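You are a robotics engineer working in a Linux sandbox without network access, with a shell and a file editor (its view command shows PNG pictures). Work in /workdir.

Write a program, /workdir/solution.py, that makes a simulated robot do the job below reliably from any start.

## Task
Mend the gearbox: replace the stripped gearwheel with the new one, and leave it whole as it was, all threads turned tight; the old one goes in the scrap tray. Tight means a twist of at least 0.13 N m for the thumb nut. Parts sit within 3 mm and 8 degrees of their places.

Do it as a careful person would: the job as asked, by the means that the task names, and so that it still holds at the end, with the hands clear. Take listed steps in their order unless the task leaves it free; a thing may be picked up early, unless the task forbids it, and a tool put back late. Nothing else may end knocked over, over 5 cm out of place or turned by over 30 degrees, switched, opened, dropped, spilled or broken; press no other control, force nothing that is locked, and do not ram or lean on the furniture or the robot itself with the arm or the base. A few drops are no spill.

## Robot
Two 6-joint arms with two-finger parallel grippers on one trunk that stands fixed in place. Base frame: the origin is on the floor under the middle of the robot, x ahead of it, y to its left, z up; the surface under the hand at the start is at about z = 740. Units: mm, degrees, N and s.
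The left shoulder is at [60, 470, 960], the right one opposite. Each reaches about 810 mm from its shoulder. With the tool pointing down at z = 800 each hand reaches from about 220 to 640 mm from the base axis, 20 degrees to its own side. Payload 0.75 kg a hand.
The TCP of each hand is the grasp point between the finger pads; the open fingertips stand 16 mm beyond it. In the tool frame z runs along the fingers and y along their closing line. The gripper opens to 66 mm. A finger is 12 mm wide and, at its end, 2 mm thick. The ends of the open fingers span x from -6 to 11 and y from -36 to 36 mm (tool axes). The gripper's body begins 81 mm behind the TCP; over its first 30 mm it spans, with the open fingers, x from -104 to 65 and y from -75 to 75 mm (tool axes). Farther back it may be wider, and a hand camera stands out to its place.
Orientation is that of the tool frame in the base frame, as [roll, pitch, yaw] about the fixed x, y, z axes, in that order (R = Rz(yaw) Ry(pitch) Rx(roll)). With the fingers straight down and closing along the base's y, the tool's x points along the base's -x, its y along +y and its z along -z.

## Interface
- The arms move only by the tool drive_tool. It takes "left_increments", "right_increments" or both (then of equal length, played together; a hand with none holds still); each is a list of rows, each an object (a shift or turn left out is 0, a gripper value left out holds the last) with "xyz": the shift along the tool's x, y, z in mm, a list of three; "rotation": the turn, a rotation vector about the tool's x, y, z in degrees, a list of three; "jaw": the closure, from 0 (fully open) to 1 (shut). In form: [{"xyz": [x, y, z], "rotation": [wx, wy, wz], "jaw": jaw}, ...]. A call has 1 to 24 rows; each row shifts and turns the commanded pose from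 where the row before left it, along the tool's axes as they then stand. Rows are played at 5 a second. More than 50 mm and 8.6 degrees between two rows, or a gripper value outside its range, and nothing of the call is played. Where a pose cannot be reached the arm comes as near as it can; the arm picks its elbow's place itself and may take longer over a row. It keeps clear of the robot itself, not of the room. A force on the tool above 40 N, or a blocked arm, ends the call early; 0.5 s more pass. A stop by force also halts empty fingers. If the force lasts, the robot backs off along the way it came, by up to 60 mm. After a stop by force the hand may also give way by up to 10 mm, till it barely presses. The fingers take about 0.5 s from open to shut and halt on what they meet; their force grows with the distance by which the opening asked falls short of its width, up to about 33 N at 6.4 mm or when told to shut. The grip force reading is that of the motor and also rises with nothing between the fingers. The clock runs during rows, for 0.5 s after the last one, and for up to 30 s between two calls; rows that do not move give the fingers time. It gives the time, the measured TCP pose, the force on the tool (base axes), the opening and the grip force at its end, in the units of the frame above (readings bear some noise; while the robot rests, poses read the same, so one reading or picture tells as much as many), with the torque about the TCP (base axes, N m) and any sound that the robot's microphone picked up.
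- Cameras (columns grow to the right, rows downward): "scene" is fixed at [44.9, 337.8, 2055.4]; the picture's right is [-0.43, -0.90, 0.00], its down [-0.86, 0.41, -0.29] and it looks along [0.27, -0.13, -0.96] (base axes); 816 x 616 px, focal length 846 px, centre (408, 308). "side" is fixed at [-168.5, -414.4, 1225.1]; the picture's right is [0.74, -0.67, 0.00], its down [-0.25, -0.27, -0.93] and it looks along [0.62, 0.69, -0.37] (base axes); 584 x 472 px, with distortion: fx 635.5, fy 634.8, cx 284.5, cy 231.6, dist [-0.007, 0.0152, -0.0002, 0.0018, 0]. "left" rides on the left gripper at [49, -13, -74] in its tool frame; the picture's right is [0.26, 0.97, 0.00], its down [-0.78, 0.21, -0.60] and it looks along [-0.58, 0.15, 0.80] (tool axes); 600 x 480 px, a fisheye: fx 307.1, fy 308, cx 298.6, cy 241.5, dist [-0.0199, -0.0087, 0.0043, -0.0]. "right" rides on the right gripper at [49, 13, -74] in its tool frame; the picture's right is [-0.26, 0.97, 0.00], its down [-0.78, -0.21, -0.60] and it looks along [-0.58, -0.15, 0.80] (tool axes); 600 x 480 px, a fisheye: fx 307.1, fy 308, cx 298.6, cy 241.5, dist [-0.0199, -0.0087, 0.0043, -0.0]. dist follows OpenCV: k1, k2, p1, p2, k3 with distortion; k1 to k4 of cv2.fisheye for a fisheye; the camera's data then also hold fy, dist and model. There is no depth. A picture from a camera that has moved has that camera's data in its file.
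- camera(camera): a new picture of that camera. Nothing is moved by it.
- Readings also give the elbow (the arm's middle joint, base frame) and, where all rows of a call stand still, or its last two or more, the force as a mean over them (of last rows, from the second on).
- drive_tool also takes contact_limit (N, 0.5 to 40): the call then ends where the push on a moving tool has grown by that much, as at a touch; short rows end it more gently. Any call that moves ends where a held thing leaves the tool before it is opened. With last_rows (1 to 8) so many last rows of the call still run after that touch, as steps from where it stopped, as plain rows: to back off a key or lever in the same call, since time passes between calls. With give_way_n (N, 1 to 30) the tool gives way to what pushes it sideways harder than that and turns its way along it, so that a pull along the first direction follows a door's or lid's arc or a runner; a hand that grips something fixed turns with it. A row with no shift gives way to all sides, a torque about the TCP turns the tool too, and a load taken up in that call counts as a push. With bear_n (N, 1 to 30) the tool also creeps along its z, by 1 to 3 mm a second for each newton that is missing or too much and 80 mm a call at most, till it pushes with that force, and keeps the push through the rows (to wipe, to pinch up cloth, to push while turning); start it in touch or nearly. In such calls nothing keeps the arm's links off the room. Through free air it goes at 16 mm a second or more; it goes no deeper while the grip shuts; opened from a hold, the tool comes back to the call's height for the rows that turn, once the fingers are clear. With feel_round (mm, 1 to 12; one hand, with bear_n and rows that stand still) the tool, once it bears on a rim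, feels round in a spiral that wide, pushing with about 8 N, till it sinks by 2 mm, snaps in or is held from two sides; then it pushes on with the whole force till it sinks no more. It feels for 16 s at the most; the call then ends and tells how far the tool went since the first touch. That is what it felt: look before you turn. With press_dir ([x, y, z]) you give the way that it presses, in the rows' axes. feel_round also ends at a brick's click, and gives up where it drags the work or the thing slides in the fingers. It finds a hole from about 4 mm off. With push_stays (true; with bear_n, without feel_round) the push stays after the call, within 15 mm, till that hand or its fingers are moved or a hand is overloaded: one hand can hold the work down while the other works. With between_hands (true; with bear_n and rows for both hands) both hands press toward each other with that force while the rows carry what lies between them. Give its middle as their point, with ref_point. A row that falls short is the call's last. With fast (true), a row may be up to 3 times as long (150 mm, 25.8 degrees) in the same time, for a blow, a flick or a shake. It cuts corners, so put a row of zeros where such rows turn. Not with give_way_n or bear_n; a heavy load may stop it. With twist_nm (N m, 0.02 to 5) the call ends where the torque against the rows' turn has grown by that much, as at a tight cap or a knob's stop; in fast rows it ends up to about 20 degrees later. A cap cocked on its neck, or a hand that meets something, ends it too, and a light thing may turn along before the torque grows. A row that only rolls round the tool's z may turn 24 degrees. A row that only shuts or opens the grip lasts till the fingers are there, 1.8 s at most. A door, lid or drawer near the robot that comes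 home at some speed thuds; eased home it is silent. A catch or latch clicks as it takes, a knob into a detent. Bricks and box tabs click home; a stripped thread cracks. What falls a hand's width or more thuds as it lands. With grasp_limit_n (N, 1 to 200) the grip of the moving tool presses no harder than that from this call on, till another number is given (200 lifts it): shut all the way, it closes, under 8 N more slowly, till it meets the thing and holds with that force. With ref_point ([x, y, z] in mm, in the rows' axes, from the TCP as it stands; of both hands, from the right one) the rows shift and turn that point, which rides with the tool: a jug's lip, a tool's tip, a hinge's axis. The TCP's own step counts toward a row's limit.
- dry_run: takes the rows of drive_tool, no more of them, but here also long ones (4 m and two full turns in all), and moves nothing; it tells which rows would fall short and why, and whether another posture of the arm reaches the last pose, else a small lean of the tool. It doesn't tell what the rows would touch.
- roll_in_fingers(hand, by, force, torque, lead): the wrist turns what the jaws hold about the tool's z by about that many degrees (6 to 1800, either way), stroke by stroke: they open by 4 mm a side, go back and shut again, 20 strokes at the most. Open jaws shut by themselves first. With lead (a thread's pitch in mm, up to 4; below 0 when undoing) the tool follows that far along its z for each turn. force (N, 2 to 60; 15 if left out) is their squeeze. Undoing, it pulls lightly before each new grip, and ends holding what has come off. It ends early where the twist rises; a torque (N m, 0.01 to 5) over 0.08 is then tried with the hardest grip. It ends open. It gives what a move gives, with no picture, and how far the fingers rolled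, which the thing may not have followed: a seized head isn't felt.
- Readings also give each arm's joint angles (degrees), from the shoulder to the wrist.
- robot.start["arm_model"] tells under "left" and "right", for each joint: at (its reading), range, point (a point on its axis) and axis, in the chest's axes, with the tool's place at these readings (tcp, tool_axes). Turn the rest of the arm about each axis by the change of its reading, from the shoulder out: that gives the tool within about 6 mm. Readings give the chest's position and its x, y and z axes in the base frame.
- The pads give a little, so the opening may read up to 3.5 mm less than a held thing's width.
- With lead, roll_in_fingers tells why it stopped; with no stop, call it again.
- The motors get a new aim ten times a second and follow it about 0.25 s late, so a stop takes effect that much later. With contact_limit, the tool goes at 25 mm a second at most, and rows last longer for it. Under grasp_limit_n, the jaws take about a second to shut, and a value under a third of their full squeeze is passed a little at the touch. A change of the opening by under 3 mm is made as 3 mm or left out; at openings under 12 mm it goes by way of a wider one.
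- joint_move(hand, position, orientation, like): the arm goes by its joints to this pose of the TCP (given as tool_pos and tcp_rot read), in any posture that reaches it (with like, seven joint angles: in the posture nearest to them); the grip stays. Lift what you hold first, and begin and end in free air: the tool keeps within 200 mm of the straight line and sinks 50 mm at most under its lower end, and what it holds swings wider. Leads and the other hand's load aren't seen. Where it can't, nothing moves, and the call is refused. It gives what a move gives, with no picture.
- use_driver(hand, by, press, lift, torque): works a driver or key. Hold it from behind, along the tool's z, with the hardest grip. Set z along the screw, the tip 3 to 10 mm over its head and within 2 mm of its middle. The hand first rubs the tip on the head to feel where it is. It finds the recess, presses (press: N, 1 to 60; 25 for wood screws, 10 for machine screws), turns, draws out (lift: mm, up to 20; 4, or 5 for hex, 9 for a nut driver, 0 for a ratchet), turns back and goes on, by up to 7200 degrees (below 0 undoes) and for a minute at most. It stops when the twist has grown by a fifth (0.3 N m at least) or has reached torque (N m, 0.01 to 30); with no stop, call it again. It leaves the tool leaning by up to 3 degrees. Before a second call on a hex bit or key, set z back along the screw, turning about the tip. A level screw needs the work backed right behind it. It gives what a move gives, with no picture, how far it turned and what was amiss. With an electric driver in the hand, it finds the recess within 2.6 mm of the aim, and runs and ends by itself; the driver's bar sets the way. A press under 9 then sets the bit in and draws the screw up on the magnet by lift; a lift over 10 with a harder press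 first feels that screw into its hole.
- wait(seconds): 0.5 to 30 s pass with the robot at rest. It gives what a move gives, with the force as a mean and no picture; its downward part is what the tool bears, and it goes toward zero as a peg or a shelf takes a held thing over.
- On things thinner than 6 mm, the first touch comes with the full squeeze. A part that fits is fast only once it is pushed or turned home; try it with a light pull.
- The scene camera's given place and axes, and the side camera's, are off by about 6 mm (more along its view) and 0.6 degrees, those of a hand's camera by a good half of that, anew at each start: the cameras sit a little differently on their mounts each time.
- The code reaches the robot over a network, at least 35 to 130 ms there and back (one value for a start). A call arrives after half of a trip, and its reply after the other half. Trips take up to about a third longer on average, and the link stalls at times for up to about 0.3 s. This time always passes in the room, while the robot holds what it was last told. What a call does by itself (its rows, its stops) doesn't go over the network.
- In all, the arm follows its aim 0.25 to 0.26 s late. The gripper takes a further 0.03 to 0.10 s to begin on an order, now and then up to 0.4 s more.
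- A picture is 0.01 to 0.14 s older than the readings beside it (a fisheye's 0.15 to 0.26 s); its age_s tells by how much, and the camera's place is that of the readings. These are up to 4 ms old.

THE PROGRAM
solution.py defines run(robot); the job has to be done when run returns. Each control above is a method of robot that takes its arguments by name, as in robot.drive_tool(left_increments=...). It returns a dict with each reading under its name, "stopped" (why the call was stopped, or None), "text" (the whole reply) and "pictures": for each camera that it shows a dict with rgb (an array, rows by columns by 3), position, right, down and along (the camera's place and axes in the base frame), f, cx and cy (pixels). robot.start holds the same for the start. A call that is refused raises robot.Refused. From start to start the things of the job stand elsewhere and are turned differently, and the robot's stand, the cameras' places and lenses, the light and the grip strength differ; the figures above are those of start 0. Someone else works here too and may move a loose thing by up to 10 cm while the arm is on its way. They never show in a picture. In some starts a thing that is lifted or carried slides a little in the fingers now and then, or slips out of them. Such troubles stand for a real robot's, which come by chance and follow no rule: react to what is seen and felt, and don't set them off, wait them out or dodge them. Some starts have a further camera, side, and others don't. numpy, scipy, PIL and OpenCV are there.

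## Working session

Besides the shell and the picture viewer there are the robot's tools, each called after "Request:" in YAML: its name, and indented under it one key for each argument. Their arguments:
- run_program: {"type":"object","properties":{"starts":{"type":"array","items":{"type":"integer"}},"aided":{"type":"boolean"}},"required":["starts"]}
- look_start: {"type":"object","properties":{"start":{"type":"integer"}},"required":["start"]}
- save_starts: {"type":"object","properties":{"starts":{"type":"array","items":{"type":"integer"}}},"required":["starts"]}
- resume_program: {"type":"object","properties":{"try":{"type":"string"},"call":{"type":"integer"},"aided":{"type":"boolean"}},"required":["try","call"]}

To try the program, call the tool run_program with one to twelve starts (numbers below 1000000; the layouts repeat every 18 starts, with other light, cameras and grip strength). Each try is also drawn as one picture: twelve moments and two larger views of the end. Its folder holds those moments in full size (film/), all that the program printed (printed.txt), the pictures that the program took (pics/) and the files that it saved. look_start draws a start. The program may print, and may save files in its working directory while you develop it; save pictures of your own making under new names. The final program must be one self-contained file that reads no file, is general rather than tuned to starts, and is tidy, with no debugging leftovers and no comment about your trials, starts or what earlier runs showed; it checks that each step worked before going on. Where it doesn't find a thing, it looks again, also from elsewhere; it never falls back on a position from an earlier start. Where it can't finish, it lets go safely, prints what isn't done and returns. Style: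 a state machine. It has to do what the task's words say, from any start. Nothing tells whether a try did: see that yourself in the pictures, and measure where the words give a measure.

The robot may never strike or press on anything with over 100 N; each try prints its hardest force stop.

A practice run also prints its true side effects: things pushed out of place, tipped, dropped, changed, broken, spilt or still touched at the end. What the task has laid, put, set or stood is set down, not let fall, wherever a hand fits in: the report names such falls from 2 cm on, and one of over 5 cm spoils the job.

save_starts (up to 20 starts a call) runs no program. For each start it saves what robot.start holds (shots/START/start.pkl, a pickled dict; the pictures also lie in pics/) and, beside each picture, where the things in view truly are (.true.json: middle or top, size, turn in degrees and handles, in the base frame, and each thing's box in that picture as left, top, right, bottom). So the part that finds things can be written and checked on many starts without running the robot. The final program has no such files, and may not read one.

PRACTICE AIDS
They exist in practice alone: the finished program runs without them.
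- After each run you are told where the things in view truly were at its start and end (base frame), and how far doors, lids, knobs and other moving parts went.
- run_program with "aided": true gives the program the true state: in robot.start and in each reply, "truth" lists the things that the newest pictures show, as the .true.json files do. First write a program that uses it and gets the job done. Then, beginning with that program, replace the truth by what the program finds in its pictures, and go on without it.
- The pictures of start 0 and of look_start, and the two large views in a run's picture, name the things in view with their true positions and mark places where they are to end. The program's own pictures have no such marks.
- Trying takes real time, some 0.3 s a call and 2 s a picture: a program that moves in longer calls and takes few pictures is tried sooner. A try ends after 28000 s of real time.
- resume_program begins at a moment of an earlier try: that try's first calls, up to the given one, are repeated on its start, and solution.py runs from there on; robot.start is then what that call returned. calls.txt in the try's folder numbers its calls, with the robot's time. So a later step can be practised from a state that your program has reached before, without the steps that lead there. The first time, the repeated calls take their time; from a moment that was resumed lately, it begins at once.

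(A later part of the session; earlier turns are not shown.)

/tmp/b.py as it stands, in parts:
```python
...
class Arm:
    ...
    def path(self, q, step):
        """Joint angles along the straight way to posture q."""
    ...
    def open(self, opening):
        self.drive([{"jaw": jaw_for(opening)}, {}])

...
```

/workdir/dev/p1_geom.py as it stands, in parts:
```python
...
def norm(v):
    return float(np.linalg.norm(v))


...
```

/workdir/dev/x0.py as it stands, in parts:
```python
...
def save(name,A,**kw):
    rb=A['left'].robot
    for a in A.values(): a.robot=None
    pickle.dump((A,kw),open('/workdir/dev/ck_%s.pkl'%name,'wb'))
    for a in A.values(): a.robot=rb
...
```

View /workdir/runs/046_start87/film.png

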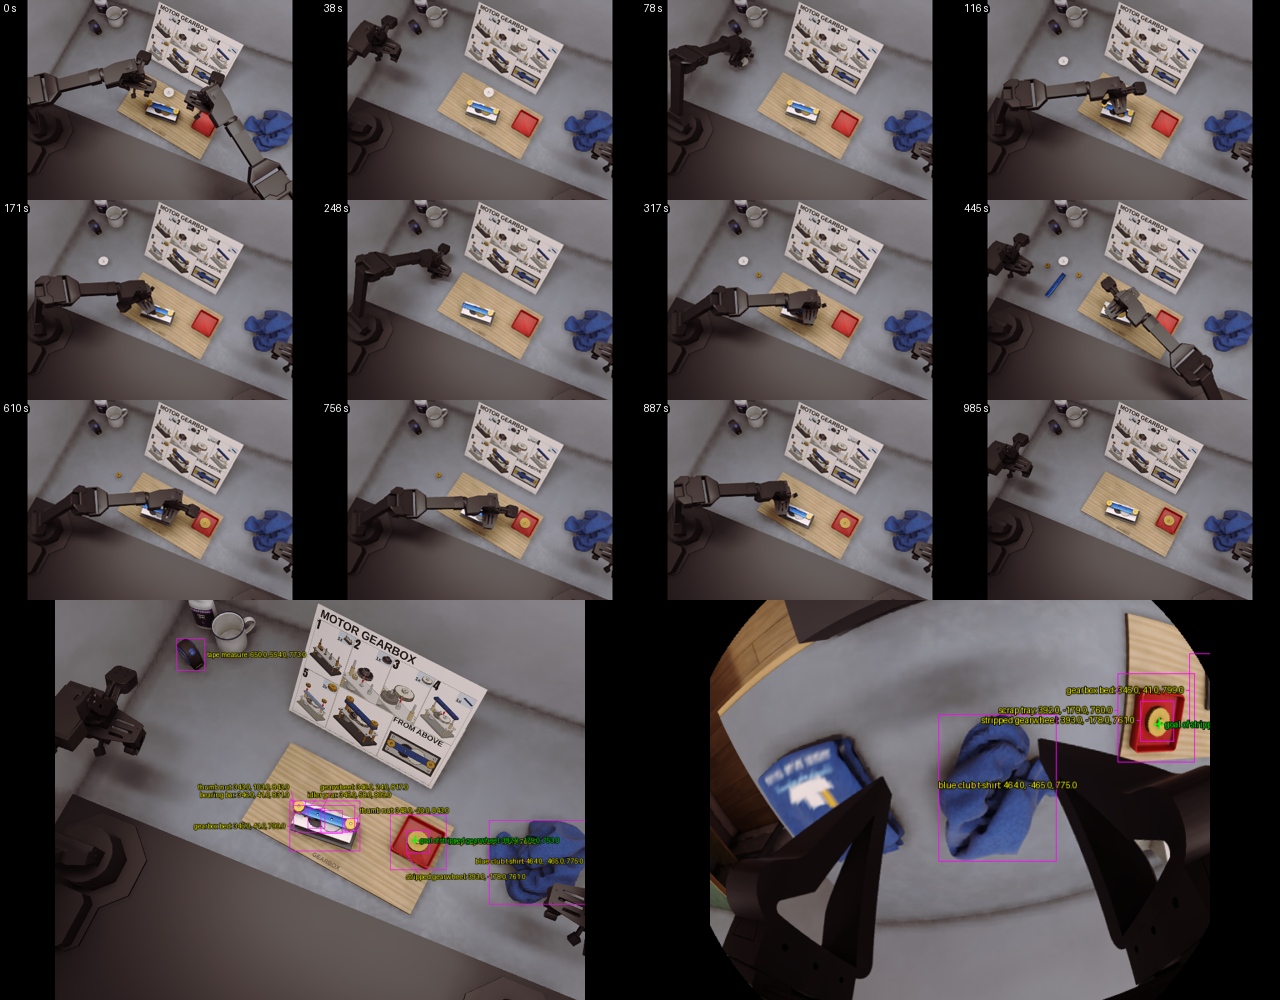

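```bash
cd /workdir/runs/046_start87; ls; ls film; ls pics | wc -l; ls pics | grep -v json | tr '\n' ' ' | cut -c1-3000; cat ../../dev/mont.py
```

```text
calls.txt
film
film.png
pics
printed.txt
solution.py
00_0s.png
01_38s.png
02_78s.png
03_116s.png
04_171s.png
05_248s.png
06_317s.png
07_445s.png
08_610s.png
09_756s.png
10_887s.png
11_985s.png
264
000_left.png 000_right.png 000_scene.png 000_side.png 006_left.png 009_left.png 015_right.png 018_right.png 019_scene.png 022_left.png 024_left.png 027_left.png 029_left.png 032_left.png 035_left.png 039_left.png 041_left.png 046_left.png 051_left.png 055_left.png 067_left.png 069_left.png 072_left.png 087_left.png 089_left.png 094_left.png 096_left.png 104_left.png 111_left.png 119_left.png 127_left.png 134_left.png 142_left.png 149_left.png 154_left.png 158_left.png 161_left.png 170_left.png 175_left.png 177_left.png 184_left.png 190_left.png 198_left.png 206_left.png 214_left.png 220_left.png 225_left.png 228_left.png 231_left.png 242_left.png 244_left.png 246_left.png 252_left.png 255_left.png 258_left.png 269_right.png 271_right.png 273_right.png 276_right.png 278_right.png 280_right.png 285_right.png 289_right.png 292_right.png 300_right.png 303_left.png 307_left.png 309_left.png 314_left.png 316_left.png 320_left.png 322_left.png 326_left.png 328_left.png 332_left.png 335_left.png 337_left.png 339_left.png 344_left.png 346_left.png 349_left.png 351_left.png 354_left.png 356_left.png 360_left.png 363_left.png 366_left.png 368_left.png 372_left.png 374_left.png 377_left.png 379_left.png 391_left.png 393_left.png 397_left.png 399_left.png 403_left.png 405_left.png 413_left.png 420_left.png 427_left.png 434_left.png 440_left.png 448_left.png 474_left.png 488_left.png 490_left.png 492_left.png 496_left.png 498_left.png 501_left.png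 503_left.png 508_left.png 510_left.png 514_left.png 516_left.png 520_left.png 522_left.png 529_left.png 536_left.png 543_left.png 549_left.png 556_left.png 563_left.png 585_left.png 604_left.png 606_left.png 608_left.png 610_left.png 612_left.png 614_left.png 625_left.png 
import sys,glob,os
from PIL import Image,ImageDraw
d=glob.glob('/workdir/runs/%s*'%sys.argv[1])[0];a,b=int(sys.argv[2]),int(sys.argv[3]);w=int(sys.argv[4]) if len(sys.argv)>4 else 300
fs=[f for f in sorted(glob.glob(d+'/pics/*.png')) if a<=int(os.path.basename(f)[:3])<=b]
n=1500//w;h=w*4//5;W=Image.new('RGB',(n*w,h*((len(fs)+n-1)//n)))
for i,f in enumerate(fs):
    im=Image.open(f).resize((w,h));ImageDraw.Draw(im).text((3,3),os.path.basename(f)[:-4],fill=(255,255,0));W.paste(im,(i%n*w,i//n*h))
W.save('/tmp/a.png');print(len(fs))
```

```bash
cd /workdir/dev; python mont.py 046_start87 269 300 370; python - <<'E'
from PIL import Image,ImageDraw
import glob,os
fs=sorted(glob.glob('/workdir/runs/046_start87/film/*.png'))
im=Image.open(fs[0]);print(im.size)
W=Image.new('RGB',(4*370,3*300))
for i,f in enumerate(fs):
    im=Image.open(f);w,h=im.size
    c=im.crop((int(w*.38),int(h*.38),int(w*.85),int(h*.88))).resize((370,300));ImageDraw.Draw(c).text((3,3),os.path.basename(f),fill=(255,255,0));W.paste(c,(i%4*370,i//4*300))
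W.save('/tmp/b.png')
E
sed -n 262,305p /workdir/runs/046_start87/calls.txt | tr '\n' ';'
```

```text
10
(640, 400)
262 489.2 s drive_tool;263 489.3 s camera;264 494.0 s drive_tool;265 496.1 s drive_tool;266 496.2 s camera;267 498.3 s drive_tool;268 498.4 s camera;269 500.7 s drive_tool;270 502.4 s drive_tool;271 503.8 s drive_tool;272 506.1 s drive_tool;273 506.2 s camera;274 507.9 s drive_tool;275 508.0 s camera;276 510.6 s drive_tool;277 516.1 s drive_tool;278 517.3 s drive_tool;279 517.5 s camera;280 519.6 s drive_tool;281 519.7 s camera;282 521.5 s drive_tool;283 523.6 s drive_tool;284 523.7 s camera;285 527.0 s drive_tool;286 527.1 s camera;287 528.2 s drive_tool;288 529.5 s drive_tool;289 531.6 s drive_tool;290 531.8 s camera;291 534.0 s drive_tool;292 538.1 s drive_tool;293 538.2 s camera;294 541.2 s drive_tool;295 541.4 s camera;296 543.5 s drive_tool;297 543.6 s camera;298 545.9 s drive_tool;299 547.1 s drive_tool;300 549.4 s drive_tool;301 549.6 s camera;302 551.3 s drive_tool;303 551.5 s camera;304 553.9 s drive_tool;305 557.8 s drive_tool;
```

View /tmp/a.png

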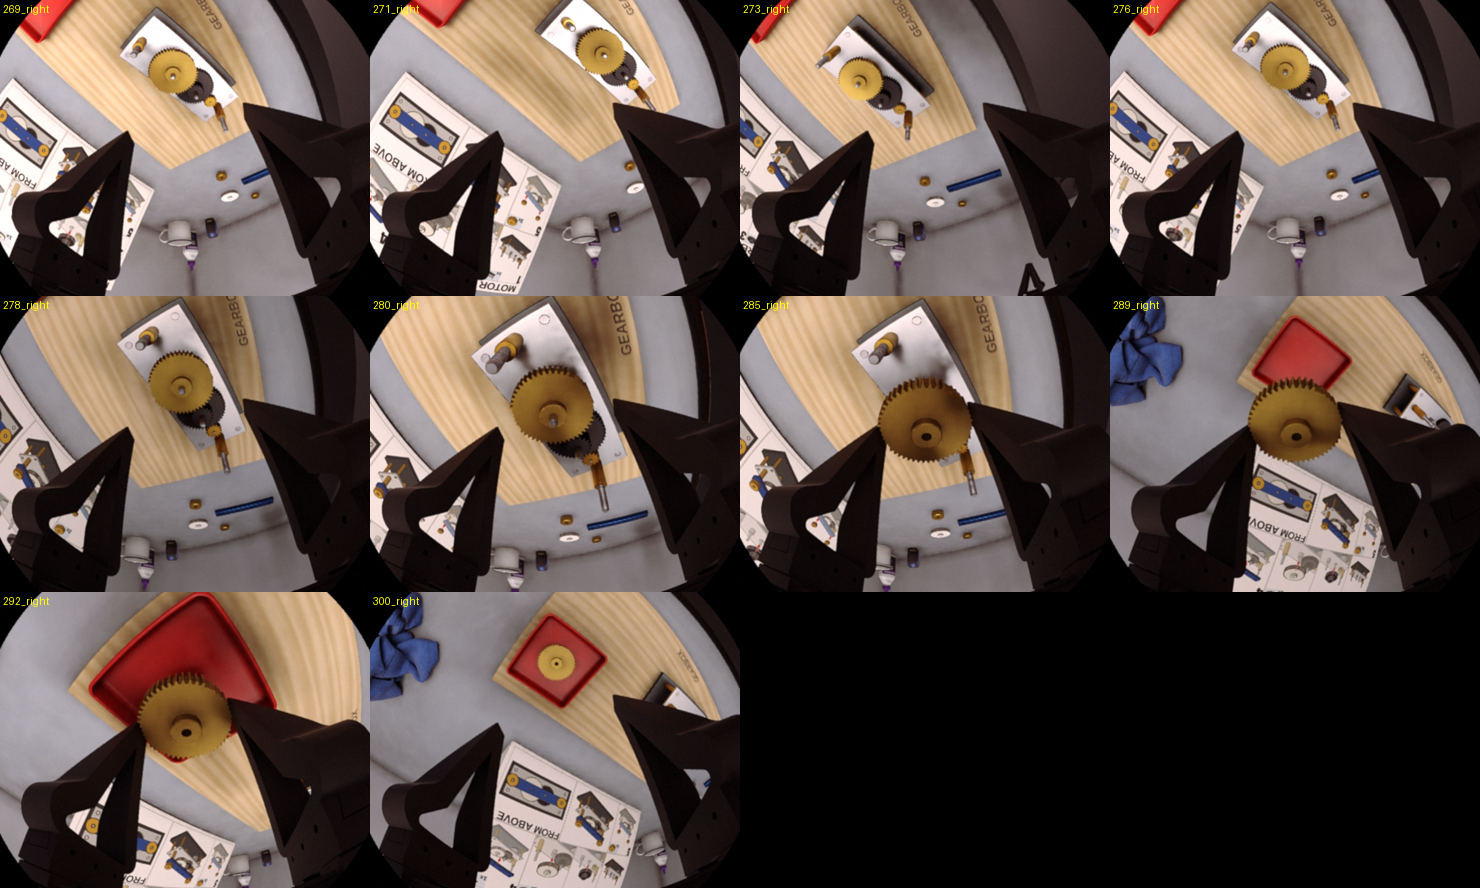

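View /tmp/b.png

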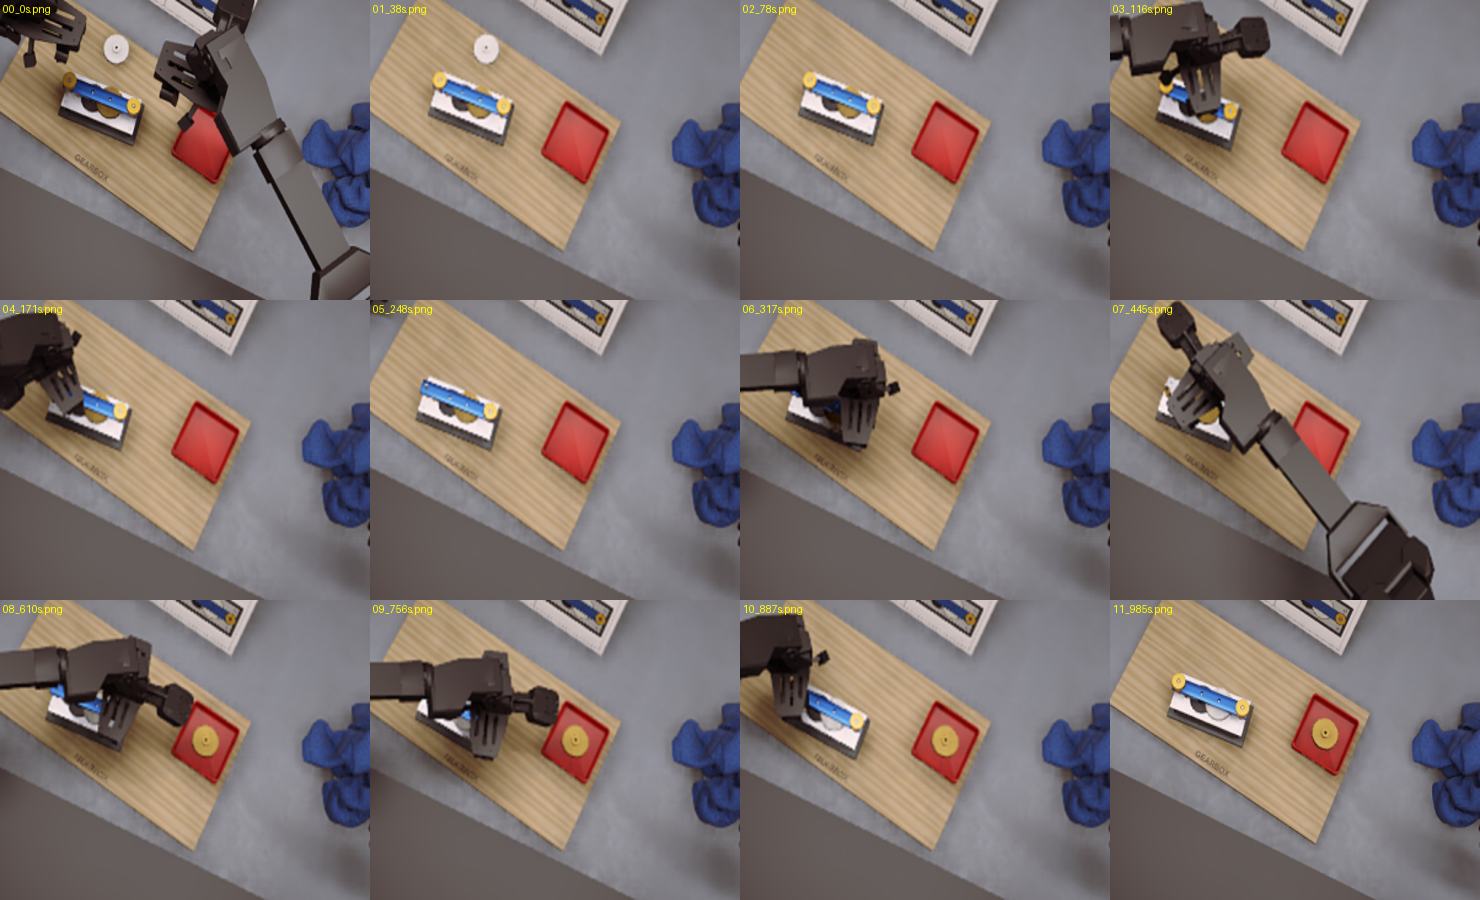

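```bash
cd /workdir/dev; cat > t37.py <<'E'
import glob,sys,cv2,numpy as np,os,re
for d in sorted(sum([glob.glob('/workdir/runs/%s_*'%r) for r in sys.argv[1:]],[])):
    fs=sorted(glob.glob(d+'/film/*.png'))
    out=[]
    for f in fs:
        im=cv2.imread(f).astype(float)+5
        m=((im[...,2]/im[...,1]>2.0)&(im[...,2]/im[...,0]>1.9)&(im[...,2]>70)).astype(np.uint8)
        n,l,s,c=cv2.connectedComponentsWithStats(m)
        if n<2: out.append(None);continue
        k=1+s[1:,4].argmax()
        h=cv2.convexHull(np.argwhere(l==k)[:,::-1].astype(np.int32));M=cv2.moments(h)
        if M['m00']<50: out.append(None);continue
        out.append((M['m00'],M['m10']/M['m00'],M['m01']/M['m00']))
    A=max(o[0] for o in out if o)
    good=[(i,o) for i,o in enumerate(out) if o and o[0]>0.92*A]
    mm=100/np.sqrt(A)
    p0=np.array(good[0][1][1:])
    print(os.path.basename(d),int(os.path.basename(d).split('start')[1])%18,' '.join('%d:%.0f'%(i,np.linalg.norm(np.array(o[1:])-p0)*mm) for i,o in good))
E
timeout 500 python t37.py 031 033 037 044 045 046
```

```text
031_start1 1 0:0 1:1 2:1 3:2 4:1 5:2 6:2 7:4 8:4 9:4 10:4 11:3
031_start22 4 0:0 1:0 2:0 3:0 4:0 5:0 6:0 7:0 8:0 9:0 10:0 11:1
031_start23 5 1:0 2:0 3:0 4:0 5:2 6:0 7:4 8:4 9:4 10:4 11:4
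031_start25 7 0:0 1:0 2:0 3:0 4:0 5:0 6:0 8:0 9:0 10:0 11:0
031_start27 9 1:0 2:0 3:0 4:0 5:0 6:0 7:2 8:0 9:3 10:1 11:1
031_start29 11 1:0 2:0 3:0 4:0 5:0 6:1 7:2 8:0 9:1 10:1 11:1
031_start30 12 0:0 1:0 2:0 3:0 4:0 5:0 6:1 7:1 8:3 9:3 10:3 11:3
031_start6 6 0:0 1:0 2:0 3:0 4:0 5:0 6:0 7:0 8:0 9:0 10:0 11:0
033_start43 7 1:0 2:0 3:0 4:0 5:0 6:0 8:0 9:0 10:0 11:0
033_start44 8 1:0 2:0 3:0 4:0 5:0 6:3 10:3 11:3
033_start45 9 1:0 2:1 3:1 4:0 7:7 10:4 11:4
033_start46 10 1:0 2:0 3:0 4:0 5:0 6:0 8:1 10:0 11:1
033_start47 11 1:0 2:0 3:0 4:0 6:0 10:1 11:1
033_start48 12 1:0 2:0 3:0 4:0 5:1 6:1 7:2 8:1 9:1 10:1 11:1
033_start49 13 0:0 1:0 2:0 3:0 4:0 5:0 6:0 7:0 8:0 9:0 10:0 11:0
033_start50 14 1:0 2:0 3:0 4:0 5:0 6:0 8:7 9:8 10:7 11:7
033_start51 15 1:0 2:0 3:0 4:0 5:0 6:0 7:0 8:0 9:0 10:1 11:1
033_start52 16 1:0 2:0 3:0 4:0 5:0 6:0 7:0 8:0 9:1 10:1 11:1
033_start53 17 0:0 1:1 2:0 3:0 4:1 5:3 9:3 10:3 11:3
033_start54 0 1:0 2:0 3:0 4:0 6:0 7:0 8:0 9:0 10:0 11:0
037_start55 1 1:0 2:0 3:1 4:1 5:0 6:1 7:0 8:1 10:1 11:1
037_start56 2 1:0 2:0 3:0 4:0 5:0 6:0 7:0 8:0 9:0 10:0 11:1
037_start57 3 1:0 2:1 3:0 4:0 5:0 6:0 7:0 8:0 9:0 10:0 11:1
037_start58 4 1:0 2:0 3:0 4:0 5:0 6:0 7:4 8:4 9:4 10:4 11:5
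037_start59 5 1:0 2:0 3:0 4:0 5:0 6:0 8:5 9:5 10:5 11:4
037_start60 6 1:0 2:0 3:0 4:0 5:0 6:0 7:2 8:2 9:3 10:2 11:2
037_start61 7 0:0 1:1 2:1 3:1 4:1 5:1 6:1 7:1 8:1 9:1 10:1 11:1
037_start62 8 1:0 2:0 3:0 4:0 5:0 6:1 7:1 9:1 10:1 11:1
037_start63 9 0:0 1:2 2:2 3:2 4:2 6:3 7:1 10:1 11:1
037_start64 10 1:0 2:0 3:1 4:1 5:0 6:3 7:0 8:0 10:0 11:0
037_start65 11 1:0 2:0 3:0 4:0 5:0 6:1 7:0 8:1 9:1 10:1 11:1
037_start66 12 1:0 2:0 3:0 4:0 5:0 6:0 7:0 8:0 9:0 10:0 11:1
044_start10 10 1:0 2:0 3:0 4:0 5:0 7:0 8:0 9:0 10:0 11:0
044_start12 12 1:0 2:0 3:0 4:0 5:0 6:0 7:0 8:2 9:0 10:1 11:2
044_start13 13 0:0 1:3 2:3 3:3 4:3 5:3 6:3 8:3 9:3 10:4 11:3
044_start15 15 0:0 1:3 2:3 3:3 4:3 5:3 6:3 8:3 9:3 10:4 11:3
044_start16 16 0:0 1:2 2:2 3:2 4:2 5:2 6:2 7:2 8:2 9:3 10:2 11:1
044_start17 17 0:0 1:1 2:1 3:1 4:9 5:10 6:9 7:9 8:10 9:10 10:9 11:9
044_start2 2 0:0 1:3 2:3 3:3 4:3 5:2 6:3 7:3 8:2 9:3 10:2 11:3
044_start3 3 1:0 2:0 3:0 4:0 5:0 6:0 7:0 9:2 10:2 11:2
044_start4 4 1:0 2:0 3:0 4:0 5:0 6:0 7:0 8:0 9:0 10:0 11:1
044_start6 6 0:0 1:0 2:1 3:1 4:0 5:0 6:0 7:0 8:0 9:1 10:0 11:1
044_start7 7 0:0 1:0 2:0 3:0 4:0 5:0 6:0 7:5 8:4 9:5 10:5 11:5
044_start9 9 1:0 2:0 3:0 4:3 5:3 7:0 8:3 9:1 10:1 11:1
045_start67 13 1:0 2:0 3:0 4:0 5:0 6:0 8:0 9:1 10:1 11:1
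045_start68 14 0:0 1:4 2:4 3:3 8:12 10:11 11:11
045_start69 15 0:0 1:0 2:0 3:0 4:0 5:2 6:3 7:1 10:1 11:1
045_start70 16 0:0 1:0 2:0 3:0 4:0 5:0 6:0 7:0 8:0 9:0 10:1 11:0
045_start71 17 1:0 2:0 3:0 4:0 5:1 6:1 7:1 8:2 9:0 10:0 11:0
045_start72 0 1:0 2:0 3:0 4:0 6:0 7:0 10:0 11:0
045_start73 1 1:0 2:0 3:0 4:0 5:0 6:0 7:1 8:1 10:1 11:1
045_start74 2 0:0 1:0 2:0 3:0 4:0 5:0 6:0 7:4 8:4 9:4 10:4 11:4
045_start75 3 1:0 2:0 3:0 4:0 5:0 6:0 8:2 9:3 10:3 11:3
045_start76 4 0:0 1:0 2:0 3:0 4:0 5:0 6:0 7:0 8:0 9:1 10:1 11:1
045_start77 5 0:0 1:4 2:4 3:4 4:4 5:4 6:4 7:5 8:2 9:3 10:3 11:2
045_start78 6 0:0 1:1 2:1 3:2 4:2 5:2 6:2 7:2 8:1 9:2 10:1 11:1
046_start79 7 1:0 2:0 3:0 4:0 5:0 6:0 7:0 8:0 9:0 10:0 11:0
046_start80 8 0:0 1:3 2:3 3:3 4:3 5:3 6:3 8:3 9:3 10:3 11:4
046_start81 9 1:0 2:0 3:0 4:0 5:0 6:0 7:0 8:0 10:0 11:1
046_start82 10 0:0 1:0 2:0 3:0 4:0 5:0 6:0 7:0 8:0 10:1 11:1
046_start83 11 1:0 2:0 3:0 4:0 5:0 6:0 7:1 8:1 9:1 10:1 11:1
046_start84 12 1:0 2:0 3:0 4:0 5:0 6:0 7:3 8:3 9:3 10:3 11:3
046_start85 13 1:0 2:0 3:0 4:0 5:0 6:0 7:0 8:0 9:1 10:1 11:1
046_start86 14 2:0 3:0 7:6 9:5 10:5 11:6
046_start87 15 1:0 2:0 3:0 4:0 5:0 6:0 8:0 9:0 10:0 11:22
046_start88 16 0:0 1:1 2:1 3:1 4:1 5:0 6:0 7:1 8:0 9:0 10:0 11:0
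046_start89 17 1:0 2:0 3:0 4:0 5:0 6:0 7:0 8:1 9:0 10:0 11:0
046_start90 0 1:0 2:0 3:0 4:0 6:0 7:0 9:3 10:0 11:0
```

```bash
cd /workdir/dev; grep -n -A24 "def slide_gearbox" p7_job.py; cat dev.py; cat devlog.py
```

```text
569:    def slide_gearbox(self, target):
570-        """Takes the gearbox by its bar and shifts it with most of its weight borne, lest the board come along."""
571-        arm, bar = self.left, self.bar
572-        self.find_gearbox(arm)
573-        farther = max(self.box, target, key=lambda pose: arm.reach(pose[:3, 3]))
574-        here, self.box = self.box, farther
575-        _, yaw, lean = self.choose_grasp(arm, bar, self.place_of(bar))
576-        self.box = here
577-        self.close_on(arm, bar, yaw + heading(here[:3, 0]) - heading(farther[:3, 0]), lean, HARDEST_GRIP)
578-        hold = inv(self.box) @ arm.pose
579-        try:
580-            for pose, step in ((self.box, 3), (target, 6)):
581-                arm.move(raised(pose @ hold, 8 * (arm.reach(pose[:3, 3]) / 470) ** 2), step=step, learn=False)
582-                note("   slid", gap(pose @ hold, arm.pose))
583-            arm.move(raised(target @ hold, -1), step=3, learn=False)
584-        finally:
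585-            self.box = levelled(arm.pose @ inv(hold), BOARD_TOP)
586-        self.let_go(arm, bar, 20)
587-        self.find_gearbox(arm)
588-
589-    def mount(self, arm, part):
590-        """Finds the tips of the pins with the part in the hand, slides it down on them and lets go."""
591-        tip = apply(self.box, (part.x, 0, part.guide_top))
592-        seat = self.seat_of(part)
593-        choices = []
from p8_states import *
import devlog,pickle,os,time,glob
class Rob:
    def __init__(s,r,n=0): s.r=r;s.n=n;s.start=r.start;s.Refused=r.Refused;s.clock=0
    def __getattr__(s,k):
        f=getattr(s.r,k)
        def g(**kw):
            s.n+=1;x=f(**kw);s.clock=x.get('clock',s.clock)
            if k=='camera': devlog.STATE['truth']=[t for t in x.get('truth',[]) if t['name'] in ('thumb nut','bearing bar','gearwheel','stripped gearwheel')]
            t=[l for l in x['text'].split('\n') if 'sound' in l.lower() or 'heard' in l.lower()]
            if t or x.get('stopped'): note('  !!',s.n,s.clock,x.get('stopped'),t)
            if x.get('stopped'): print('!!',s.n,x.get('stopped')[:90],t)
            return x
        return g
def truth(job,*names):
    T=job.robot.camera(camera='scene').get('truth',[])
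    note('  TRUE',[(t['name'],t['centre'],t['yaw'],t['tilt']) for t in T if t['name'] in names])
def checkpoint(job,tag=None):
    r=job.robot;tag=tag or job.state.name
    note('==',tag,'call',r.n,'clock',r.clock)
    if job.state.name=='RECOVER': truth(job,'thumb nut','gearbox bed','bearing bar','gearwheel','stripped gearwheel','scrap tray')
    job.robot=job.left.robot=job.right.robot=None
    pickle.dump((job,r.n,[k for k in r.start['pictures']]),open('ck_%04d_%s.pkl'%(r.n,tag),'wb'))
    job.robot=job.left.robot=job.right.robot=r
    if job.state.name in STOP: raise SystemExit('stop')
Job.checkpoint=checkpoint
STOP=[]
def start(robot,stop=()):
    STOP[:]=stop
    job=Job(Rob(robot))
    try: job.run()
    except SystemExit as e: print('EXIT',e)
def restore(robot,run,call):
    job,n,cams=pickle.load(open(glob.glob('/workdir/runs/%s*/ck_%04d_*.pkl'%(run,call))[0],'rb'))
    r=Rob(robot,n);r.start=dict(robot.start,pictures=dict.fromkeys(cams));job.robot=job.left.robot=job.right.robot=r
    return job
def resume(robot,run,call,stop=()):
    STOP[:]=stop
    try: restore(robot,run,call).run()
    except SystemExit as e: print('EXIT',e)
# ---- deliberate drops, to practise recovery
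def dropper(p,names=None,limit=2,seed=None):
    rng=np.random.default_rng(seed);orig=Arm.drive;st=dict(n=0)
    def drive(arm,rows,**o):
        part=arm.load
        if part and len(rows)>4 and st['n']<limit and (names is None or any(n in part.name for n in names)) and rng.random()<p*len(rows)/10:
            st['n']+=1;k=int(rng.integers(1,len(rows)))
            orig(arm,rows[:k],**o)
            orig(arm,[{'jaw':jaw_for(part.width+8)},{}]);orig(arm,[{'jaw':1.0},{}])
            T=arm.robot.camera(camera='scene').get('truth',[])
            note('DROP',part.name,'from',(arm.pose@part.in_hand)[:3,3],[(t['name'],t['centre'],t['tilt']) for t in T if 'centre' in t and t['name'] in('thumb nut','gearbox bed','bearing bar','gearwheel','stripped gearwheel')])
            if arm.opening<part.width-5: raise Trouble('dropped on purpose')
            return orig(arm,rows[k:],**o)
        return orig(arm,rows,**o)
    Arm.drive=drive
# ---- juggling: drop parts at many places and put them upright again
TN={'left thumb nut':'thumb nut','right thumb nut':'thumb nut','new gearwheel':'gearwheel','bearing bar':'bearing bar','stripped gearwheel':'stripped gearwheel'}
def true_of(job,part):
    T=job.robot.camera(camera='scene').get('truth',[])
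    return [(t['centre'],t['tilt']) for t in T if t['name']==TN[part.name]]
def drop(job,part,rng,where,tilt=0):
    arm=job.left
    job.pick_up(arm,part)
    if where=='table': P=np.array((rng.uniform(340,480),rng.uniform(370,450),TRAVEL_HEIGHT-rng.uniform(0,60)))
    elif where=='box': P=apply(job.box,(rng.uniform(-70,70),rng.uniform(-35,35),rng.uniform(125,150)))
    else:
        P=apply(job.board,(0,0,0))+job.board[:3,0]*np.sign(job.board[1,0])*rng.uniform(170,240)+job.board[:3,1]*rng.uniform(-50,50);P[2]=TRAVEL_HEIGHT-rng.uniform(0,40)
    job.travel(arm,frame(leaning(arm.bearing(P)+rng.choice((-90,90)),tilt),P))
    arm.drive([{'jaw':jaw_for(part.width+8)},{},{},{}]);job.lose(arm);job.robot.wait(seconds=2)
    note('DROP',part.name,where,P,true_of(job,part))
def juggle(robot,plan,seed=0):
    STOP[:]=['REMOVE_NUTS'];job=Job(Rob(robot));rng=np.random.default_rng(int(abs(robot.start['left_tool_pos'][0]*10))+seed)
    try: job.run()
    except SystemExit: pass
    STOP[:]=[];lost=set()
    for k,(name,where,tilt) in enumerate(plan):
        part=dict(gear=job.new_gear,nut=job.nuts[0],nut2=job.nuts[1])[name]
        if name in lost: continue
        job.checkpoint('J%d'%k)
        try:
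            if part.mounted: job.unscrew(part)
            drop(job,part,rng,where,tilt)
        except Trouble as t:
            note('TROUBLE before drop',t);job.recover();continue
        job.checkpoint('D%d'%k);before=true_of(job,part);n=job.robot.n
        for tries in range(3):
            try: job.park(job.left,part);break
            except Trouble as t: note('TROUBLE',t);print('  trouble',t);job.recover()
        else: lost.add(name)
        print(k,name,where,[b for b in before if b[0][2]!=843],'->',[b for b in true_of(job,part) if b[0][2]!=843],job.robot.n-n,'calls','LOST'*(name in lost));note('RESULT',true_of(job,part))
        if job.left.load: break
import numpy as np,pickle,os
np.set_printoptions(precision=2,suppress=True,linewidth=200)
STATE=dict(n=0,on=True,keep=True)
def note(*a):
    if STATE['on']:
        with open('log.txt','a') as f: print(*['%.2f'%x if isinstance(x,(float,np.floating)) else x for x in a],file=f)
def snap(tag,picture,arm=None,**kw):
    if not STATE['keep']: return
    import cv2
    STATE['n']+=1;os.makedirs('shots',exist_ok=True);p=picture
    d=dict(tag=tag,png=cv2.imencode('.png',p.rgb)[1],focal=p.focal,centre=p.centre,dist=p.dist,fisheye=p.fisheye,pose=p.pose,**kw)
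    if arm is not None: d.update(mount=arm.mount,opening=arm.opening,read=arm.read,joints=arm.joints,offsets=arm.offsets.copy(),side=arm.side)
    pickle.dump(d,open('shots/%03d_%s.pkl'%(STATE['n'],tag),'wb'))
def record(arm,before,q,ways,step,learn):
    with open('moves.pkl','ab') as f: pickle.dump(dict(side=arm.side,before=before,q=q,after=arm.joints,way=ways[-1],n=len(ways),step=step,learn=learn,edge=arm.breakaway.copy(),load=arm.load and arm.load.name,reach=arm.reach(arm.read[:3,3]),err=(arm.read-arm.forward(q)[0])[:3,3]),f)
def TRUTH(): return STATE.get('truth')
```

```bash
cd /workdir/dev; python mont.py 046_start87 600 640 500; tail -32 /workdir/runs/046_start87/calls.txt | tr '\n' ';'; echo; grep -h "slid" /workdir/runs/04[45]_*/log.txt | head -100
```

```text
7
542 935.0 s drive_tool;543 936.0 s drive_tool;544 937.1 s drive_tool;545 938.2 s drive_tool;546 939.2 s drive_tool;547 940.1 s drive_tool;548 941.3 s drive_tool;549 943.4 s drive_tool;550 946.3 s drive_tool;551 946.4 s camera;552 949.2 s drive_tool;553 949.4 s camera;554 952.2 s drive_tool;555 952.3 s camera;556 954.7 s drive_tool;557 954.9 s camera;558 958.1 s drive_tool;559 958.3 s camera;560 960.5 s drive_tool;561 960.7 s camera;562 963.0 s drive_tool;563 964.3 s drive_tool;564 966.4 s drive_tool;565 969.2 s drive_tool;566 971.5 s drive_tool;567 972.3 s drive_tool;568 973.6 s drive_tool;569 975.6 s drive_tool;570 977.1 s drive_tool;571 979.6 s drive_tool;572 979.8 s camera;573 984.8 s drive_tool;
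   slid [-3.02  3.08  0.46  0.83  0.87 -0.11]
   slid [ 0.3   2.27 -0.15  0.85  0.37 -0.13]
   slid [-2.13  2.38  0.24  0.85  0.64  0.  ]
   slid [-3.41  2.27  0.63  0.97  1.1  -0.14]
   slid [-1.75  1.83  1.63  0.66  0.47 -0.09]
   slid [-0.44 -0.5   0.24  0.66  0.36  0.12]
   slid [-2.66  2.94  0.55  0.78  0.73 -0.11]
   slid [-3.57  2.97  0.73  1.21  0.91 -0.21]
   slid [-2.89  4.11  1.8   1.26  0.75 -0.24]
   slid [-8.76 -4.36  0.06  0.42  0.77 -1.21]
   slid [-2.3   3.81  0.46  1.27  0.57 -0.03]
   slid [-1.56  4.76  1.25  1.26  0.62  0.11]
   slid [-1.91  2.79  0.42  0.79  0.51 -0.01]
   slid [ 1.81  1.66  0.2   0.61  0.39 -0.08]
   slid [-2.32  3.18  0.73  0.93  0.66 -0.01]
   slid [-3.02  2.78  0.33  1.    0.75 -0.11]
   slid [-2.44  3.63  0.78  1.05  0.65 -0.05]
   slid [-2.25 -1.63  0.25  0.43  0.29 -0.58]
   slid [-1.73  2.54  0.68  0.81  0.48  0.03]
   slid [-3.34  3.81  0.71  1.15  0.67 -0.01]
   slid [-2.29  2.92 -0.01  0.76  0.65 -0.26]
   slid [0.36 1.08 0.08 0.57 0.27 0.04]
   slid [-1.89  2.81  0.09  0.81  0.59 -0.06]
   slid [-3.43  4.24  0.13  0.98  0.79  0.1 ]
   slid [-2.34  3.24  0.31  1.08  0.65 -0.1 ]
   slid [-2.38 -0.94  0.19  0.6   0.6  -0.7 ]
   slid [-1.81  2.21  0.28  0.65  0.56 -0.05]
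   slid [-5.85  2.72  0.1   1.23  0.85 -0.27]
   slid [-1.64  3.47  3.37  1.1   0.64  0.02]
   slid [-2.23  0.96  0.13  0.61  0.34 -0.79]
   slid [-2.32  3.79  0.2   1.01  0.55 -0.32]
   slid [-4.64  4.3   1.09  1.48  0.98 -0.31]
   slid [-2.31  2.09  1.25  0.71  0.54 -0.12]
   slid [-3.26 -1.    0.35  0.4   0.45 -0.39]
   slid [-1.1   2.7   4.14  0.97  0.46 -0.11]
   slid [-7.24 -3.04  0.04  0.57  0.67 -0.88]
   slid [-2.3   3.3   1.46  1.05  0.76 -0.13]
   slid [0.99 6.34 0.73 1.46 0.76 0.3 ]
   slid [-2.12  3.28  1.04  0.99  0.71 -0.01]
   slid [ 0.8   1.25  0.2   0.51  0.28 -0.23]
   slid [-1.72  2.79  0.44  0.83  0.55 -0.21]
   slid [-3.34  3.75  0.28  1.13  0.74 -0.32]
   slid [-1.38  2.77  0.34  0.8   0.43 -0.01]
   slid [-2.    1.05  0.36  0.52  0.45 -0.24]
   slid [-2.03  2.5   0.32  0.78  0.51  0.18]
   slid [-4.03  3.87  0.21  1.3   0.71 -0.18]
   slid [-2.33  2.93  1.38  0.96  0.62 -0.05]
   slid [-2.99 -2.1   0.26  0.57  0.54 -0.69]
   slid [-2.14  2.55  0.46  0.78  0.66  0.13]
   slid [-3.84  3.64  0.98  1.01  0.69 -0.13]
   slid [-1.71  2.6   0.5   0.86  0.48  0.03]
   slid [ 0.45  0.25  0.18  0.56  0.36 -0.14]
   slid [-2.22  3.33  0.33  0.97  0.63 -0.19]
   slid [-2.29  0.76  0.41  0.57  0.69 -0.37]
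   slid [-1.81  1.63  0.19  0.55  0.45 -0.14]
   slid [-3.91  2.94  1.11  1.1   0.94 -0.1 ]
   slid [-1.98  1.9   2.85  0.75  0.69 -0.09]
   slid [-0.43 -0.29  0.17  0.59  0.31  0.02]
   slid [-2.69  3.31  0.65  0.96  0.9  -0.1 ]
   slid [-3.45  2.88  3.    0.94  0.9  -0.  ]
   slid [-3.01  3.5   0.39  1.21  0.72 -0.08]
   slid [-2.3   1.33 -0.33  0.88  0.43 -0.64]
   slid [-1.52  2.99  0.9   0.94  0.49 -0.1 ]
   slid [-4.04  3.51  1.11  1.23  0.93 -0.19]
```

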